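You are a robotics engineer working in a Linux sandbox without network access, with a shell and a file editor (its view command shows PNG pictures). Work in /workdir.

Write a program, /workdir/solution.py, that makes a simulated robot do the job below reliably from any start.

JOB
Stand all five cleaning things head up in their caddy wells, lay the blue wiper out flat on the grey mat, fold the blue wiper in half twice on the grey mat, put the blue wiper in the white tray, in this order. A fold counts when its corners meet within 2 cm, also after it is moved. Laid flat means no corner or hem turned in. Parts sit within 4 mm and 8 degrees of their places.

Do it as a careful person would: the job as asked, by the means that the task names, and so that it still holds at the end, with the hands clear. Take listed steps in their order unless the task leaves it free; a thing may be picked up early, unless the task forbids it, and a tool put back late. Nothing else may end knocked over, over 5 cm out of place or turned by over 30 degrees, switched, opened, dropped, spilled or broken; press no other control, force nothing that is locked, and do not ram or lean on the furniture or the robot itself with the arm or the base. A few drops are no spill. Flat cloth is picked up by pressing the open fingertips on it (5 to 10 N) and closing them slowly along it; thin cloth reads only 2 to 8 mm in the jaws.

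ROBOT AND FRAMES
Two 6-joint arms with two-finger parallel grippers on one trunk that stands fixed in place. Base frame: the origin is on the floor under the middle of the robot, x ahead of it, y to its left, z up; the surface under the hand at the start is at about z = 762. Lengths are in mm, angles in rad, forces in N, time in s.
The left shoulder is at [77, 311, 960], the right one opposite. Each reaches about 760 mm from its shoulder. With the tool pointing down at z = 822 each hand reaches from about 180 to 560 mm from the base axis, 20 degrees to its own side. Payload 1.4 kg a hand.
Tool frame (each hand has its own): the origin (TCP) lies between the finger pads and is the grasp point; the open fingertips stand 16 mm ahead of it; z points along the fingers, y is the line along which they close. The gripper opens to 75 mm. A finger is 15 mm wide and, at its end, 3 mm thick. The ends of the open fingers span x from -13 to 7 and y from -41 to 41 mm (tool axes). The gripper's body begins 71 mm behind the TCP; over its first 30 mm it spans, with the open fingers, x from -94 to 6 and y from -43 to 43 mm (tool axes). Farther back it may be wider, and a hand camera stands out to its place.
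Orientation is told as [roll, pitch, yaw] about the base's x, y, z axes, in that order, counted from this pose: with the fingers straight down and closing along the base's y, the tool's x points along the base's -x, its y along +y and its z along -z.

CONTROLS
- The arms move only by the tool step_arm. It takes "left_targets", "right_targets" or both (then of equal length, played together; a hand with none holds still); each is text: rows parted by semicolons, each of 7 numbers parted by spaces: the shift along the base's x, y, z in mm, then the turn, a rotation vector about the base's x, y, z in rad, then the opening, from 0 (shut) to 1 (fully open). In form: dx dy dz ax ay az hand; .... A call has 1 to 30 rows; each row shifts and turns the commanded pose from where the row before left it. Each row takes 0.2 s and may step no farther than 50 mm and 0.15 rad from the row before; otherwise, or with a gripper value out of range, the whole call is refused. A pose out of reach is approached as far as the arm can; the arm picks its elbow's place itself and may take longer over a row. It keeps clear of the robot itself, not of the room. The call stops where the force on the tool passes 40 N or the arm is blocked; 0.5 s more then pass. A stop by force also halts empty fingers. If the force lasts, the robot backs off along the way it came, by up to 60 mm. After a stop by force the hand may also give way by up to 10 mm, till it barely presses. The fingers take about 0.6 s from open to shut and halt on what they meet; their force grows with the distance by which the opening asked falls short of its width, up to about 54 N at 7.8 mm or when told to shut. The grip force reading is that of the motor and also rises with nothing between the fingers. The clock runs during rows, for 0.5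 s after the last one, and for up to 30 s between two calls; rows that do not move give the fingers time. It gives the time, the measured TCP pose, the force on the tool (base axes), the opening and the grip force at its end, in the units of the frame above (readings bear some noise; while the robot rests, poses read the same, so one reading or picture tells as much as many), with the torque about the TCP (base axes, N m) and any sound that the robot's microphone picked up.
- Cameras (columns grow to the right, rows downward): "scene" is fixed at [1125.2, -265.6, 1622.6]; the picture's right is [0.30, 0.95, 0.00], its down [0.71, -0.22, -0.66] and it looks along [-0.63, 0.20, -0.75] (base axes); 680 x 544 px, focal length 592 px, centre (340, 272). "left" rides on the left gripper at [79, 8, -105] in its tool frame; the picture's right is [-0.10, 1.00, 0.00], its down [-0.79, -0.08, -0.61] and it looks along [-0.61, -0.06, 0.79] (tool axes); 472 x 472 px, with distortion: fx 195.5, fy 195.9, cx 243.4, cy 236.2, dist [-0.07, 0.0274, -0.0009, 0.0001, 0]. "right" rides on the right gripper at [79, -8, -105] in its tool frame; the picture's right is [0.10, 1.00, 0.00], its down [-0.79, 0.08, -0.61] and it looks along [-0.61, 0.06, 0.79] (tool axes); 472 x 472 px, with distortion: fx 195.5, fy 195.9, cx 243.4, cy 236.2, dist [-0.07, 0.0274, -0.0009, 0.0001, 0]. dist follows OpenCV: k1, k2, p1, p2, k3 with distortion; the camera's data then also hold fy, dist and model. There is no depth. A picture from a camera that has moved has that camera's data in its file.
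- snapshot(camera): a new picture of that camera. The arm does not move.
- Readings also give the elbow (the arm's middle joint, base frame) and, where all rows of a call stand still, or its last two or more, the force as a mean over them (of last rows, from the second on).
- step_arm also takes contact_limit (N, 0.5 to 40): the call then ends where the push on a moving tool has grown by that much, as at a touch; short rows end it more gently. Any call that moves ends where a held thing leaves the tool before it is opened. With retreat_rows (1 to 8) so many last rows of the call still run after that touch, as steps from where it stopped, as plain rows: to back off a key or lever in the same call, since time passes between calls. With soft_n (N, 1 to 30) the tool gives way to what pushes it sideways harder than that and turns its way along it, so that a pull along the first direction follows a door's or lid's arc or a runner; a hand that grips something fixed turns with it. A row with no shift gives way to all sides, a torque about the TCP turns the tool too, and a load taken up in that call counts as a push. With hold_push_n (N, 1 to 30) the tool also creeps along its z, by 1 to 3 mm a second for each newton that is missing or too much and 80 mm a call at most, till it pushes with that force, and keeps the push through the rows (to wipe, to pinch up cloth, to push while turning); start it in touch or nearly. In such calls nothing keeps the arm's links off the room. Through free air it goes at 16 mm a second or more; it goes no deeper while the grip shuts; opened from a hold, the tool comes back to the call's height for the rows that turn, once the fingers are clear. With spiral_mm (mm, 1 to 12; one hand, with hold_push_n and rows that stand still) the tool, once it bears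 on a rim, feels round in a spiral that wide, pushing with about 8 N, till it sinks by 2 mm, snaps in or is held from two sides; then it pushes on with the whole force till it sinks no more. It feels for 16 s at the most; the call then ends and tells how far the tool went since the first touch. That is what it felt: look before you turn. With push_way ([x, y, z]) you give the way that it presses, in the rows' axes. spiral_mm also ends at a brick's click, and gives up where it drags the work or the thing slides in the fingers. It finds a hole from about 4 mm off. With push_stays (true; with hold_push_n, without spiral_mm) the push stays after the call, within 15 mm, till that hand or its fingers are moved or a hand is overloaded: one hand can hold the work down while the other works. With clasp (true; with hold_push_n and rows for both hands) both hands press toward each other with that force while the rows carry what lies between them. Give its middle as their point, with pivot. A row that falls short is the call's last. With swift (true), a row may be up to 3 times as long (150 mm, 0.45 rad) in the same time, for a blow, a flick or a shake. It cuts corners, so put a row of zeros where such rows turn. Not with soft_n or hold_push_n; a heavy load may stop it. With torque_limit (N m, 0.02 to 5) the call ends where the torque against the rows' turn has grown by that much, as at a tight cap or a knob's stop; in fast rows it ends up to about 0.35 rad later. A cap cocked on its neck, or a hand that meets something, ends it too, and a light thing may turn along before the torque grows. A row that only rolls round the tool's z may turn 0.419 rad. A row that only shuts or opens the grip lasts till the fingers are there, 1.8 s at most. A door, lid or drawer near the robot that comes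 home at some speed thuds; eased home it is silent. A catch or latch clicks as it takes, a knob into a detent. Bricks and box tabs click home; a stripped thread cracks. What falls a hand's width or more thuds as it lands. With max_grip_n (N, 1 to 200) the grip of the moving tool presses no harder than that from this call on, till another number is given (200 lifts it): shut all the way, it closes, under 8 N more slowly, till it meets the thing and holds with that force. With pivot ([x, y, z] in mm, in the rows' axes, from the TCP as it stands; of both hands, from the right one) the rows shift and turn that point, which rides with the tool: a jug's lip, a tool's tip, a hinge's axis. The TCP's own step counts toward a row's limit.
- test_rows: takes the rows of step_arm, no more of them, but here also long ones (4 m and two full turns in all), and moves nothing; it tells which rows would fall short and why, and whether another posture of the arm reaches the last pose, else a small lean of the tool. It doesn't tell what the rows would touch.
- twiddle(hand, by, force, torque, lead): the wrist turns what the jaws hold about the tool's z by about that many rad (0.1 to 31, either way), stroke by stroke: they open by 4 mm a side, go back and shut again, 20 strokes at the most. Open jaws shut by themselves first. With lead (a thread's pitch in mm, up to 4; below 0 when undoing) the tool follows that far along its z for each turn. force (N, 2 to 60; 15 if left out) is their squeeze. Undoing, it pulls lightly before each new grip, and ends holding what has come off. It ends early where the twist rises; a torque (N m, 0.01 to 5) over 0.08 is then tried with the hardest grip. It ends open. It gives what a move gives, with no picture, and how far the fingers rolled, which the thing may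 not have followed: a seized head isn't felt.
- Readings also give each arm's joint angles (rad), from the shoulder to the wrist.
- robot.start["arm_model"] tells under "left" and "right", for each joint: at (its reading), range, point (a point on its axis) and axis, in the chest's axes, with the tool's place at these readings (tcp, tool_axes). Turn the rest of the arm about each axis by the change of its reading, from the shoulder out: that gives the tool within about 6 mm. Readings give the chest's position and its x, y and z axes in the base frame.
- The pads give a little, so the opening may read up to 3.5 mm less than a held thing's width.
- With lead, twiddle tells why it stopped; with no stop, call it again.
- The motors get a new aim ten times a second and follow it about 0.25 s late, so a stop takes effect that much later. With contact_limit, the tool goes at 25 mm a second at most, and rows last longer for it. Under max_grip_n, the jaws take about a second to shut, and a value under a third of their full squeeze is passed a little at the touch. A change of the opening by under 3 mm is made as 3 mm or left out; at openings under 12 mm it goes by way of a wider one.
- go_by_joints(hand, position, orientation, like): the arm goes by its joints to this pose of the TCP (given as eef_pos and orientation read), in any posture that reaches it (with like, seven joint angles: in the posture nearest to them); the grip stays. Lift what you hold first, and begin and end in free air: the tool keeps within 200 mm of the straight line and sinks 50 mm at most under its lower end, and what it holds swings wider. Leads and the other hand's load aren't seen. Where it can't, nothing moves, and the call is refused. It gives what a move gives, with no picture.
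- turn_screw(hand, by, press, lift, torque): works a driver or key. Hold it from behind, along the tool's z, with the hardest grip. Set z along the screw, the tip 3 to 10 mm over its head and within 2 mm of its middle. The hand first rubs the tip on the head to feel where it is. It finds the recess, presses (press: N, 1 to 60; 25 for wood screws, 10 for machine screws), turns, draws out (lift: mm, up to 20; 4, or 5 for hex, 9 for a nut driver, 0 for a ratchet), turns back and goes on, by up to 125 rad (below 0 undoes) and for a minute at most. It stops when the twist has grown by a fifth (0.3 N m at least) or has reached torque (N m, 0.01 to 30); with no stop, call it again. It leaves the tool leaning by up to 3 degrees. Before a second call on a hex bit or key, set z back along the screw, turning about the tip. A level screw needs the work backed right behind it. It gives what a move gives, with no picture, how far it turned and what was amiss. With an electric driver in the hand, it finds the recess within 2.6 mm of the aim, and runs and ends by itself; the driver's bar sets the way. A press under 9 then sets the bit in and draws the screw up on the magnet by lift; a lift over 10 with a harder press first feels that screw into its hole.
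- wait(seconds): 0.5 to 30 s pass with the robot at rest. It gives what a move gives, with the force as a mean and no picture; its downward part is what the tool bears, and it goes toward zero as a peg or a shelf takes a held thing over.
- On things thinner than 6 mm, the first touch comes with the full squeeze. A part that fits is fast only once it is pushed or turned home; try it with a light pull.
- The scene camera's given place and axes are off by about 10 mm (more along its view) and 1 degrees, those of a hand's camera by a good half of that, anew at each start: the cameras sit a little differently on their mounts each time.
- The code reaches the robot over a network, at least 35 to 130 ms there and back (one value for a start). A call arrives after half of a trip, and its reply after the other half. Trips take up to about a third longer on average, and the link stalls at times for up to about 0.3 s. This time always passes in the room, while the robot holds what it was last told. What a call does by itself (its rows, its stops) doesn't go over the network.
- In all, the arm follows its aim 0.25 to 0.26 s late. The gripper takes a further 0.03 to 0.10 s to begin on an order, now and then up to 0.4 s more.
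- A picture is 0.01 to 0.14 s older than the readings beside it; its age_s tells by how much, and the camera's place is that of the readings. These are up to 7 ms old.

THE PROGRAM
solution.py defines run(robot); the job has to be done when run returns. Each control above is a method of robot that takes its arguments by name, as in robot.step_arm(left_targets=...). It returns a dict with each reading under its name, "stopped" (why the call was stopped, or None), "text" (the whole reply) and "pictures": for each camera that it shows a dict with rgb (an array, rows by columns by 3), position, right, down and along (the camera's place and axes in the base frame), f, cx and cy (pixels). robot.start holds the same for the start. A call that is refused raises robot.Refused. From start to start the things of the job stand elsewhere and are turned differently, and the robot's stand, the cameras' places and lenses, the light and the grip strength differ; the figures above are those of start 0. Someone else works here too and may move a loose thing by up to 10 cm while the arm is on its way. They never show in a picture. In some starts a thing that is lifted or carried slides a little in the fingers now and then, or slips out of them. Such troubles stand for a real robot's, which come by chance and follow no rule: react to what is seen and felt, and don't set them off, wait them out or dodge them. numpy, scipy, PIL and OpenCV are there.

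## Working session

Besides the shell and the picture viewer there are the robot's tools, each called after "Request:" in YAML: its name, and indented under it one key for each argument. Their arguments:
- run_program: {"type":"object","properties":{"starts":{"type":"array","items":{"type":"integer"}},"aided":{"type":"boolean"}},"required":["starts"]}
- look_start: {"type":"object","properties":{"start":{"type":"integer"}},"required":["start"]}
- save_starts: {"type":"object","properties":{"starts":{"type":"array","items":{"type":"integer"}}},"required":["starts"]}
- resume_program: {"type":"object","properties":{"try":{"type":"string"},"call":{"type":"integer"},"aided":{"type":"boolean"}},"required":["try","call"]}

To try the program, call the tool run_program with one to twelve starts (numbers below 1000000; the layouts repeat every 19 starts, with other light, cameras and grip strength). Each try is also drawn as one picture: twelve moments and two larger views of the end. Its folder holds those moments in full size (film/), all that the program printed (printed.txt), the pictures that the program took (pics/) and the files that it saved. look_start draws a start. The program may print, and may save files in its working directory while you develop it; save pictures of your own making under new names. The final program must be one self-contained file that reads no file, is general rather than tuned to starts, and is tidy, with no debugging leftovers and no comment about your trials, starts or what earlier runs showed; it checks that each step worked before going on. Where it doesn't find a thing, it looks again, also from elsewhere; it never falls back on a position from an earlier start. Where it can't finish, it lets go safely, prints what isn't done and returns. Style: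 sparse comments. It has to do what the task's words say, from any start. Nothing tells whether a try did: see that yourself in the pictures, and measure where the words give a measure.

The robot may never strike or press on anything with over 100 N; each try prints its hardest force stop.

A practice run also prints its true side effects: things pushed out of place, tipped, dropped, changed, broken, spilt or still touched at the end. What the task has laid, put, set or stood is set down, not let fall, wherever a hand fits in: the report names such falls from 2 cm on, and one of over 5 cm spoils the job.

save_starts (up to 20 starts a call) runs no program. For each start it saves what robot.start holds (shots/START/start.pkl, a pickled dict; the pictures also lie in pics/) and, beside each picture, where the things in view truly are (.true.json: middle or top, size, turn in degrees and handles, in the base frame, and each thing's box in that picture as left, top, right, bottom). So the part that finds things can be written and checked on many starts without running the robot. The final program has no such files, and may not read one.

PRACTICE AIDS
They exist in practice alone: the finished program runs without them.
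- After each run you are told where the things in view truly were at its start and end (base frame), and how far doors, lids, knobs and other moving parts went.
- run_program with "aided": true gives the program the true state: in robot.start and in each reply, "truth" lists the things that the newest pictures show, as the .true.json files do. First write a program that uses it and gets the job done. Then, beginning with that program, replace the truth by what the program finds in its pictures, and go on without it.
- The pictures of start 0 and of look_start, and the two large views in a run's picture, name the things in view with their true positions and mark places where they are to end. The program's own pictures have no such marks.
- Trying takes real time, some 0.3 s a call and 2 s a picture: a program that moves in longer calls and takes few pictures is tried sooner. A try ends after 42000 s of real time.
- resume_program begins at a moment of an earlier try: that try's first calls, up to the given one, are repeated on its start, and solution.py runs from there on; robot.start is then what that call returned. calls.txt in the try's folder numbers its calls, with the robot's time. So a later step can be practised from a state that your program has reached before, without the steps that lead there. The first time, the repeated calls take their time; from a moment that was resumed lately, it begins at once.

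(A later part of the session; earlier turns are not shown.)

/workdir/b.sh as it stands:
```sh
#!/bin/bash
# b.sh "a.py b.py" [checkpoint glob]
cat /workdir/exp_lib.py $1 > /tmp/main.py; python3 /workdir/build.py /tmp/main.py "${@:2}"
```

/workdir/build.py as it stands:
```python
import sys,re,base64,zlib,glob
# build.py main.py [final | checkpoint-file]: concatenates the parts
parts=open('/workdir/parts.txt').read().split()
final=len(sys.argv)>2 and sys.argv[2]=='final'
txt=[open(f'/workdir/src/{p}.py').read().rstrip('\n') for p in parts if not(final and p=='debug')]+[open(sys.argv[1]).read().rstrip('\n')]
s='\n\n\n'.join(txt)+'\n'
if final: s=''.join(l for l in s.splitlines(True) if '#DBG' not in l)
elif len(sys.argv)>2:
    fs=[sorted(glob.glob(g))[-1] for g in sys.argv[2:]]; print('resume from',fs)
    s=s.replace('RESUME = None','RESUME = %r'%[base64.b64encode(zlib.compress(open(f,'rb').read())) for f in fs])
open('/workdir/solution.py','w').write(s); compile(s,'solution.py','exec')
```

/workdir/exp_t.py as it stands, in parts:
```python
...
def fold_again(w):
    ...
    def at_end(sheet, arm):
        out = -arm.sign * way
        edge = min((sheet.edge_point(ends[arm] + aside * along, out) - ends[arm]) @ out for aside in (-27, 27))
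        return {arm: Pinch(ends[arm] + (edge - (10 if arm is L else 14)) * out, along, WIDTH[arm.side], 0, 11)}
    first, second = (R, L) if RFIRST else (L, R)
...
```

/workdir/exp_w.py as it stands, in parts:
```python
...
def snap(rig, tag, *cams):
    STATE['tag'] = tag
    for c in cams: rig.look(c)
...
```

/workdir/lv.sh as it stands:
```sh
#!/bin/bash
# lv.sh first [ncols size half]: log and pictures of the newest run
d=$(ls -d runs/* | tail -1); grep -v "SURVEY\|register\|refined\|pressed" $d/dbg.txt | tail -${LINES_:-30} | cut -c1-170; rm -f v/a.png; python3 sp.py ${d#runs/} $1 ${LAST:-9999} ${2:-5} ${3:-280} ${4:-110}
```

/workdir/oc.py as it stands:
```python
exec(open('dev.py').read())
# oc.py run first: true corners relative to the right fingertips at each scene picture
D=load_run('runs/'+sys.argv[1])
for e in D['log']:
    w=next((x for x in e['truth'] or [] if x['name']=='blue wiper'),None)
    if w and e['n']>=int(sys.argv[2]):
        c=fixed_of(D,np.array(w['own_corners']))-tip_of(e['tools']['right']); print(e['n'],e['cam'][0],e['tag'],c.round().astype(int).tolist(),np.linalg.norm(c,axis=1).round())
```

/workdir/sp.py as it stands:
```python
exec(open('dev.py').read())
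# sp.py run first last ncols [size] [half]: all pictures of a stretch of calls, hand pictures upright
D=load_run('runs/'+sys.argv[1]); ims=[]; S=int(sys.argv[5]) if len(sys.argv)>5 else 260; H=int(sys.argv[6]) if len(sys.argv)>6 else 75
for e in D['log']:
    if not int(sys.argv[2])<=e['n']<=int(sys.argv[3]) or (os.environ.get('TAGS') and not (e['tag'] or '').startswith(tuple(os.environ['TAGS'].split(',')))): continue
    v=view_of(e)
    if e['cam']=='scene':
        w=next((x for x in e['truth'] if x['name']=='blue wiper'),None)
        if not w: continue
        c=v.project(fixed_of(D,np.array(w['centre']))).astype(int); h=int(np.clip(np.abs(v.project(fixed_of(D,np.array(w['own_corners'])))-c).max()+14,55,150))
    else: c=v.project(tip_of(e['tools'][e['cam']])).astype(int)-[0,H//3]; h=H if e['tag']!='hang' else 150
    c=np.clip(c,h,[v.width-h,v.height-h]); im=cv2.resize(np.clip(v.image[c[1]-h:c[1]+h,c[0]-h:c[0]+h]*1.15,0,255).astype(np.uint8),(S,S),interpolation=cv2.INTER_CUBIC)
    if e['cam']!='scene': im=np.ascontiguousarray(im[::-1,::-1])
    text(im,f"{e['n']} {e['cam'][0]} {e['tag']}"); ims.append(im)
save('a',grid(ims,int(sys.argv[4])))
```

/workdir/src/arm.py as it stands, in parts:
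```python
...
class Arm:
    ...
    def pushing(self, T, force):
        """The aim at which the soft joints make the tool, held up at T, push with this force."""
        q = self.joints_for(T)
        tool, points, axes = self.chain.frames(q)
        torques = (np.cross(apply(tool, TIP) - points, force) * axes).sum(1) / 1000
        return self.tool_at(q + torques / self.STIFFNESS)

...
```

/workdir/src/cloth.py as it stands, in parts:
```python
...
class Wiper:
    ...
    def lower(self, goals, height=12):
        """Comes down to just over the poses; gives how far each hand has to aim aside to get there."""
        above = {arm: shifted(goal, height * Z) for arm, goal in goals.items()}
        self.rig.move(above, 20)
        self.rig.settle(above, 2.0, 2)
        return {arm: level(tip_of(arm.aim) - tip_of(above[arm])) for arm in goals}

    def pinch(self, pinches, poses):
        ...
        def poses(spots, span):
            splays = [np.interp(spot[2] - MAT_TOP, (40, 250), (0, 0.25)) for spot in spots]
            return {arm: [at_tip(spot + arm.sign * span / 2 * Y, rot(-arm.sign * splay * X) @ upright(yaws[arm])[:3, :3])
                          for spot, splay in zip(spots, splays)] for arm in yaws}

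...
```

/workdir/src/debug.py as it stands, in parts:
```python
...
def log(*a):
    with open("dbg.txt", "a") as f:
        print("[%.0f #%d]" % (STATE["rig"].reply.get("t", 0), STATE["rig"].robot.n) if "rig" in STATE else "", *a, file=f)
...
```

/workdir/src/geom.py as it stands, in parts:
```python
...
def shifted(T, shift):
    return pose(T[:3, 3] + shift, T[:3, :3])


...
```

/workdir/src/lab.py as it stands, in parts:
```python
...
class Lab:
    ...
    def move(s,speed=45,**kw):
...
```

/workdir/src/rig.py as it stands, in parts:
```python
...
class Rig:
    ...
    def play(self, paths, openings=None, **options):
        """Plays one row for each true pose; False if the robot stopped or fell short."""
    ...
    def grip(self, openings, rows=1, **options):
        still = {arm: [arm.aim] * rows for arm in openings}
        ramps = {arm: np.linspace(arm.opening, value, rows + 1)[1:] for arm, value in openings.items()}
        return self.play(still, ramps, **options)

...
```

View /workdir/v/a.png

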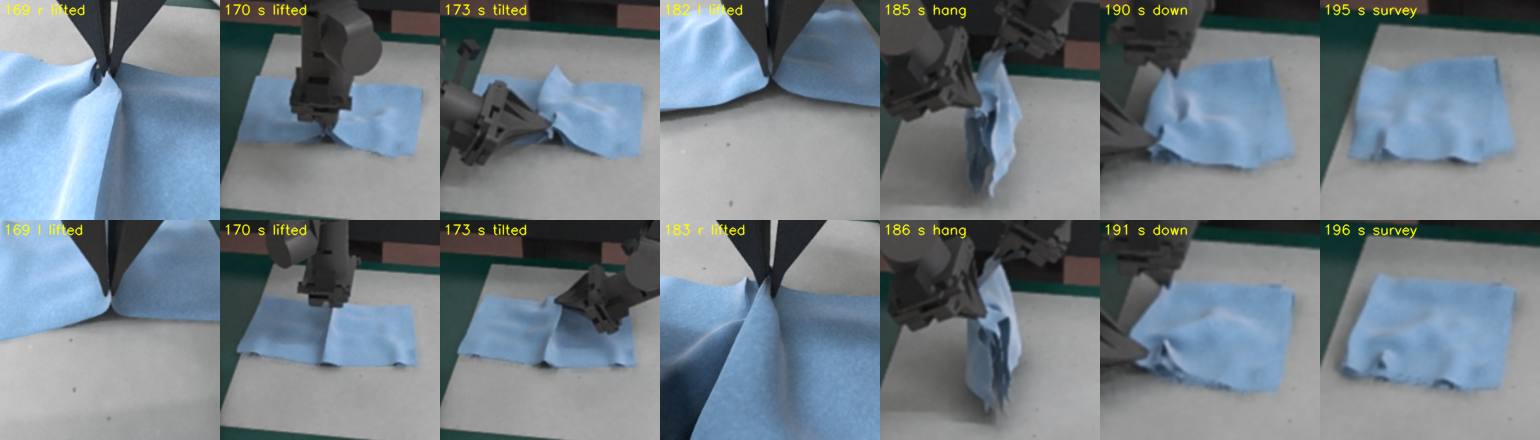

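```bash
cd /workdir; for s in 3 4 5 7 8 12 14 16; do echo $s; grep "PAIRS" runs/057_start$s/dbg.txt | sed 's/xy.*rel/rel/' | cut -c1-150 | head -4; done; cat exp_c.py
```

```text
3
[263 #163] PAIRS half [4. 9.] rel [[0, 0, 2], [2, -3, 2], [3, -285, 5], [-5, -289, 2]]
[295 #183] PAIRS quarter [15. 18. 18. 33. 31. 11.] rel [[0, 0, 15], [-8, 0, 28], [13, -5, 3], [5, -12, 2]]
[312 #190] PAIRS patted [13. 17. 13. 28. 24. 11.] rel [[0, 0, 11], [-6, -5, 22], [15, -2, 3], [6, -8, 2]]
[346 #207] PAIRS tray [18.  7.] rel [[0, 0, 30], [-17, 4, 27], [170, -189, 11], [170, -185, 5]]
4
[292 #179] PAIRS half [5. 4.] rel [[0, 0, 2], [2, -4, 3], [4, -292, 4], [1, -291, 2]]
[325 #199] PAIRS quarter [13. 11.  8. 23. 19.  7.] rel [[0, 0, 10], [-5, -12, 12], [6, 7, 4], [2, 2, 2]]
[341 #206] PAIRS patted [12. 10.  7. 22. 17.  6.] rel [[0, 0, 7], [-5, -11, 7], [6, 8, 4], [2, 4, 2]]
[377 #224] PAIRS tray [ 6. 16. 32. 19. 37. 18.] rel [[0, 0, 15], [-2, -5, 12], [6, 11, 5], [13, 28, 5]]
5
[336 #221] PAIRS half [6. 5.] rel [[0, 0, 2], [0, 6, 2], [-5, -285, 5], [-9, -287, 2]]
[366 #241] PAIRS quarter [17. 13. 18. 14. 12.  6.] rel [[0, 0, 13], [-4, -16, 14], [1, -9, 3], [-3, -14, 2]]
[382 #248] PAIRS patted [15.  7. 12. 13. 10.  6.] rel [[0, 0, 7], [-3, -14, 12], [1, -6, 3], [-3, -11, 2]]
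[416 #265] PAIRS tray [13. 15. 13. 16. 17. 14.] rel [[0, 0, 16], [1, -12, 21], [14, -5, 14], [3, -7, 5]]
7
[261 #159] PAIRS half [4. 7.] rel [[0, 0, 3], [1, -4, 3], [9, -288, 3], [3, -290, 0]]
[293 #177] PAIRS quarter [14.  9. 12. 16. 16.  6.] rel [[0, 0, 11], [-5, -13, 15], [0, -3, 3], [-5, -5, 1]]
[310 #184] PAIRS patted [14.  4.  9. 13. 11.  6.] rel [[0, 0, 7], [-5, -13, 8], [0, -2, 4], [-5, -4, 1]]
[344 #201] PAIRS tray [ 8.  6. 14.  9. 19. 10.] rel [[0, 0, 18], [3, -7, 21], [4, -1, 14], [3, 2, 4]]
8
[274 #171] PAIRS half [4. 6.] rel [[0, 0, 2], [-2, 292, 2], [3, 289, 2], [-2, -3, 2]]
[305 #189] PAIRS quarter [61. 42.  4. 19. 61. 43.] rel [[0, 0, 2], [-13, 49, 35], [-5, 35, 25], [-1, -3, 5]]
[321 #196] PAIRS patted [57. 42.  4. 15. 58. 43.] rel [[0, 0, 2], [-3, 55, 17], [-1, 40, 16], [-1, -2, 5]]
[366 #215] PAIRS tray [52. 41. 20. 14. 38. 24.] rel [[0, 0, 5], [-19, 43, 28], [-19, 29, 26], [-14, 7, 17]]
12
[289 #179] PAIRS half [ 3. 10.] rel [[0, 0, 3], [-3, 289, 3], [-12, 293, 2], [-3, -1, 2]]
[321 #199] PAIRS quarter [34. 30.  3. 11. 32. 27.] rel [[0, 0, 3], [-13, -31, 7], [-18, -22, 11], [-3, -1, 2]]
[338 #206] PAIRS patted [34. 30.  4. 10. 32. 27.] rel [[0, 0, 3], [-14, -31, 5], [-19, -23, 8], [-4, -1, 2]]
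[378 #224] PAIRS tray [18. 22. 17.] rel [[0, 0, 10], [7, -11, 22], [-6, -4, 31], [-104, 217, 2]]
14
[288 #179] PAIRS half [ 7. 23.] rel [[0, 0, 2], [1, -7, 3], [-4, -297, 5], [-10, -275, 2]]
[320 #199] PAIRS quarter [16.  9. 17. 24. 29. 16.] rel [[0, 0, 8], [-6, -15, 7], [5, 6, 3], [-9, 13, 1]]
[337 #206] PAIRS patted [15. 10. 17. 24. 28. 15.] rel [[0, 0, 8], [-6, -14, 6], [6, 6, 3], [-7, 14, 1]]
[371 #224] PAIRS tray [20. 10. 15.] rel [[0, 0, 12], [-6, -19, 9], [-4, -5, 4], [-91, 214, 2]]
16
[319 #198] PAIRS half [8. 2.] rel [[0, 0, 5], [6, 289, 3], [5, 288, 2], [-6, -5, 2]]
[348 #217] PAIRS quarter [22.  9.  9. 18. 18. 14.] rel [[0, 0, 3], [-10, -11, 19], [-3, 3, 11], [-6, -7, 2]]
[364 #224] PAIRS patted [18.  4.  9. 17. 10.  9.] rel [[0, 0, 3], [-10, -14, 7], [-3, 1, 6], [-5, -7, 2]]
[410 #243] PAIRS tray [15. 14. 10.] rel [[0, 0, 12], [-9, -10, 18], [-13, -1, 17], [-79, 127, 6]]
def measure(w, tag, a, b, z):
    w.survey(MAT_TOP + z); pairs(w, tag); q = w.sheet.quad()
    log('NOTE sides', np.linalg.norm(q - np.roll(q, -1, 0), axis=1).round(), np.hstack(w.sheet.misfit(a, b)).round())
def main(rig):
    STATE['steps'] = 4
    w = Wiper(rig); w.spread(); checkpoint(rig, 'flat')
    w.lay_ridge(0.5); measure(w, 'half', SIDE, SIDE / 2, 2); checkpoint(rig, 'half')
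    w.fold_over(); measure(w, 'quarter', SIDE / 2, SIDE / 2, 4); checkpoint(rig, 'quarter')
    q = w.sheet.quad(); w.examine(q[1:2]); w.pat(q[1] + vec(-22, 20, 0), -Y); measure(w, 'patted', SIDE / 2, SIDE / 2, 4); checkpoint(rig, 'patted')
    w.put_away(); w.survey(MAT_TOP + 6); pairs(w, 'tray')
```

```bash
cd /workdir && cat >> exp_w.py <<'E'
def eased(self, pinches, poses):
    rig, lags = self.rig, self.lower({arm: poses[arm][1] for arm in poses})
    self.holds.update({arm: (pinches[arm], poses[arm][2]) for arm in poses})
    (arm, pinch), = pinches.items()
    at = lambda gap: shifted(poses[arm][1], lags[arm] - pinch.out * pinch.share * (pinch.width - gap) / 2)
    push = lambda gap: arm.pushing(at(gap), -pinch.force * Z)
    rig.move({arm: [at(pinch.width), push(pinch.width)]}, 8); snap(rig, 'pressed', arm.side)
    gaps = np.linspace(pinch.width, pinch.width - GATHER, 5)[1:]
    rig.play({arm: [shifted(push(g), 0.2 * Z * (k % 2 - 1)) for k, g in enumerate(gaps)]}, {arm: gaps / 75}); snap(rig, 'tent', arm.side)
    rig.move({arm: shifted(at(gaps[-1]), EASE * Z)}, 10); snap(rig, 'eased', arm.side); log('NOTE eased', arm.tip - pinch.point, arm.force, arm.gap)
    gaps = np.linspace(gaps[-1], 0, 4)[1:]
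    rig.play({arm: [shifted(at(g), (EASE + 0.2 * k + 0.2) * Z) for k, g in enumerate(gaps)]}, {arm: gaps / 75}); rig.grip({arm: 0.0})
    rig.move({arm: shifted(poses[arm][2], 25 * Z)}, 12); snap(rig, 'lifted', arm.side); log('lifted', arm.side, 'GAP', arm.gap)
GATHER, EASE = 20, 7
E
sed -i 's/^RFIRST, WIDTH = .*/RFIRST, WIDTH = True, dict(left=48, right=50); Wiper.pinch = eased/; s/WIDTH\[arm.side\], 0, 11)/WIDTH[arm.side], 0, 9)/' exp_t.py; ./b.sh "exp_w.py exp_t.py" runs/057_start7/cp_0159_half.pkl
```

```text
resume from ['runs/057_start7/cp_0159_half.pkl']
```

Request:
resume_program:
  try: "057_start7"
  call: 159
  aided: true

```text
start 7: the program ran to its end; ended at 330 s after 45 calls; force stops 0; side effects: none; picture: runs/078_start7/film.png
truly, at the start (base frame, mm): cleaning caddy middle [527.0, 471.0, 778.0], turned -147.0 degrees; alcohol dispenser middle [405.0, 338.0, 806.0], turned -57.0 degrees; swab tube middle [371.0, 465.0, 803.0], turned -90.0 degrees; flux pen middle [244.0, 432.0, 777.0], turned 0.0 degrees; board brush middle [288.0, 425.0, 776.0], turned -3.0 degrees; cleaning gel bottle middle [229.0, 342.0, 804.0], turned -93.0 degrees; blue wiper middle [313.0, -239.0, 779.0], its own corners [[264.0, -199.0, 761.0], [279.0, -318.0, 770.0], [318.0, -296.0, 789.0], [380.0, -165.0, 761.0]], 27% lying open; grey mat top [405.0, 100.0, 762.0], turned -90.0 degrees; wiper tray top [618.0, -209.0, 764.0], turned -77.0 degrees; white tray middle [618.0, -209.0, 772.0], turned -77.0 degrees
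truly, at the end (base frame, mm): cleaning caddy middle [527.0, 471.0, 778.0], turned -147.0 degrees; alcohol dispenser middle [405.0, 338.0, 806.0], turned -57.0 degrees; swab tube middle [371.0, 465.0, 803.0], turned -90.0 degrees; flux pen middle [244.0, 432.0, 777.0], turned 0.0 degrees; board brush middle [288.0, 425.0, 776.0], turned -3.0 degrees; cleaning gel bottle middle [229.0, 342.0, 804.0], turned -93.0 degrees; blue wiper middle [363.0, -3.0, 765.0], its own corners [[419.0, 86.0, 765.0], [421.0, 80.0, 765.0], [418.0, 70.0, 763.0], [395.0, 67.0, 763.0]], 27% lying open; grey mat top [405.0, 100.0, 762.0], turned -90.0 degrees; wiper tray top [618.0, -209.0, 764.0], turned -77.0 degrees
```

```bash
cd /workdir && TAGS=tent,eased,lifted,tilted,hang,touch,down,survey ./lv.sh 166 6 240; python3 oc.py 078_start7 164
```

```text
[261 #160] PAIRS half [4. 7.] xy [4. 6.] rel [[0, 0, 3], [1, -4, 3], [9, -288, 3], [3, -290, 0]]
[274 #169] NOTE eased [-0.9 -0.7  6.4] [1.2 0.9 0.4] 28.4
[283 #173] lifted right GAP 2.9
[302 #187] NOTE eased [-1.7  2.4  4. ] [ 0.3  0.1 -0.7] 27.4
[306 #191] lifted left GAP 2.5
[311 #193] span 117 [-2.   0.6 -0.9] [-4.1 -1.3  0.5]
[330 #204] PAIRS quarter [ 6. 16. 31. 11. 29. 23.] xy [ 6. 16. 31. 10. 29. 23.] rel [[0, 0, 4], [2, -6, 4], [-1, -16, 2], [-24, -19, 2]]
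[330 #204] NOTE sides [137. 152. 160. 148.] [13.  2.  1.  7.  5.  6.]
165 r pressed [[12, 147, 1], [13, 143, 1], [21, -141, 0], [15, -143, -2]] [147. 143. 143. 144.]
167 r tent [[24, 135, 2], [25, 133, 2], [32, -131, 1], [26, -133, 0]] [137. 135. 135. 136.]
169 r eased [[24, 137, -3], [24, 135, -3], [31, -133, -4], [25, -135, -6]] [139. 137. 136. 137.]
173 r lifted [[31, 129, -16], [31, 126, -16], [40, -120, -17], [34, -124, -18]] [134. 131. 128. 130.]
174 s lifted [[31, 129, -16], [31, 126, -16], [40, -120, -17], [34, -124, -18]] [134. 131. 128. 130.]
177 s tilted [[27, 131, -22], [28, 128, -22], [41, -109, -23], [36, -113, -24]] [135. 133. 119. 121.]
179 l hover [[27, 131, -22], [28, 128, -22], [41, -109, -23], [36, -113, -24]] [135. 133. 119. 121.]
183 l pressed [[27, 131, -22], [28, 128, -22], [41, -109, -23], [36, -113, -24]] [135. 133. 119. 121.]
185 l tent [[22, 131, -22], [22, 127, -22], [35, -108, -23], [31, -111, -24]] [134. 131. 116. 118.]
187 l eased [[22, 131, -22], [22, 127, -22], [34, -108, -23], [30, -111, -24]] [134. 131. 116. 118.]
191 l lifted [[11, 131, -22], [11, 127, -22], [23, -106, -23], [19, -108, -24]] [133. 129. 111. 113.]
194 s hang [[4, 18, -138], [8, 15, -129], [4, -4, -132], [-4, 0, -138]] [139. 130. 132. 138.]
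197 s touch [[-2, 127, -40], [-2, 126, -39], [-2, 107, -41], [-26, 108, -42]] [133. 132. 115. 119.]
199 s down [[-8, 141, -11], [-4, 136, -11], [-7, 125, -13], [-30, 123, -13]] [142. 137. 126. 127.]
204 s survey [[140, 534, -229], [142, 528, -229], [139, 518, -231], [116, 514, -231]] [598. 593. 584. 576.]
```

View /workdir/v/a.png

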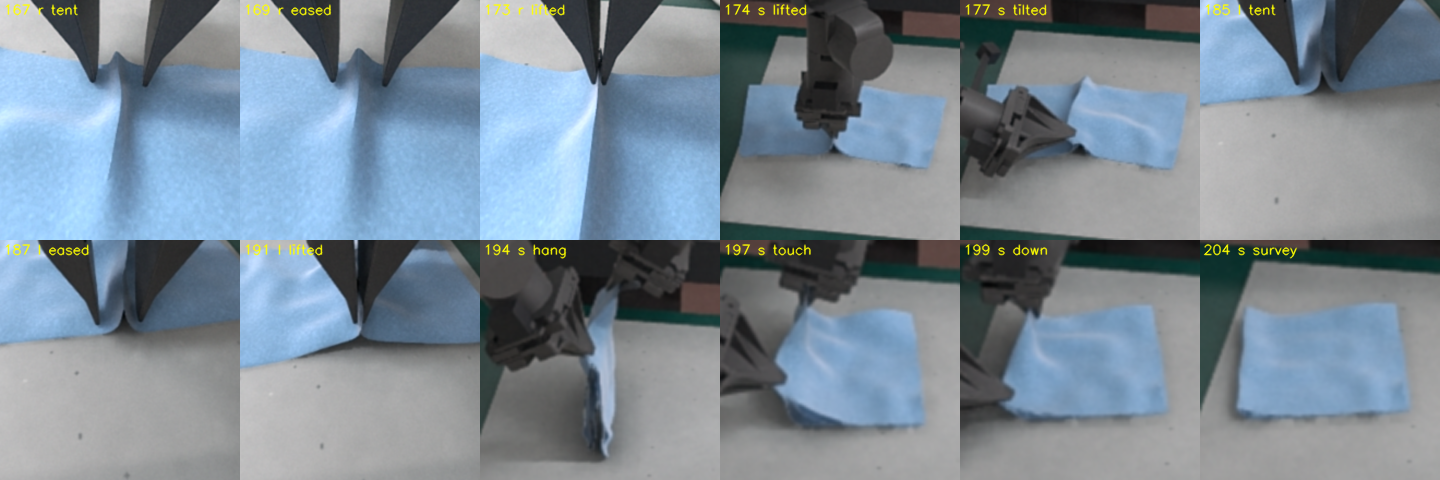

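```bash
cd /workdir; wc -l src/*.py; ls
```

```text
  143 src/arm.py
  115 src/cam.py
  553 src/cloth.py
   83 src/debug.py
   78 src/geom.py
   86 src/kin.py
   32 src/lab.py
   37 src/models.py
  261 src/rig.py
  167 src/shape.py
   95 src/sheet.py
   51 src/space.py
 1701 total
an1.py
an2.py
an3.py
an4.py
an5.py
b.sh
build.py
cal.pkl
close.pkl
dev.py
ed.py
exp_a.py
exp_c.py
exp_i.py
exp_k.py
exp_lib.py
exp_m.py
exp_p.py
exp_s.py
exp_t.py
exp_u.py
exp_w.py
fake.py
lg.sh
lg2.sh
lv.sh
mont.py
oc.py
old
parts.txt
pics
runs
sa.py
sc.py
sd.py
sf.py
sh.py
shots
show.py
solution.py
sp.py
sq.py
src
st.py
start0
sv.py
sv2.py
sv3.py
v
```

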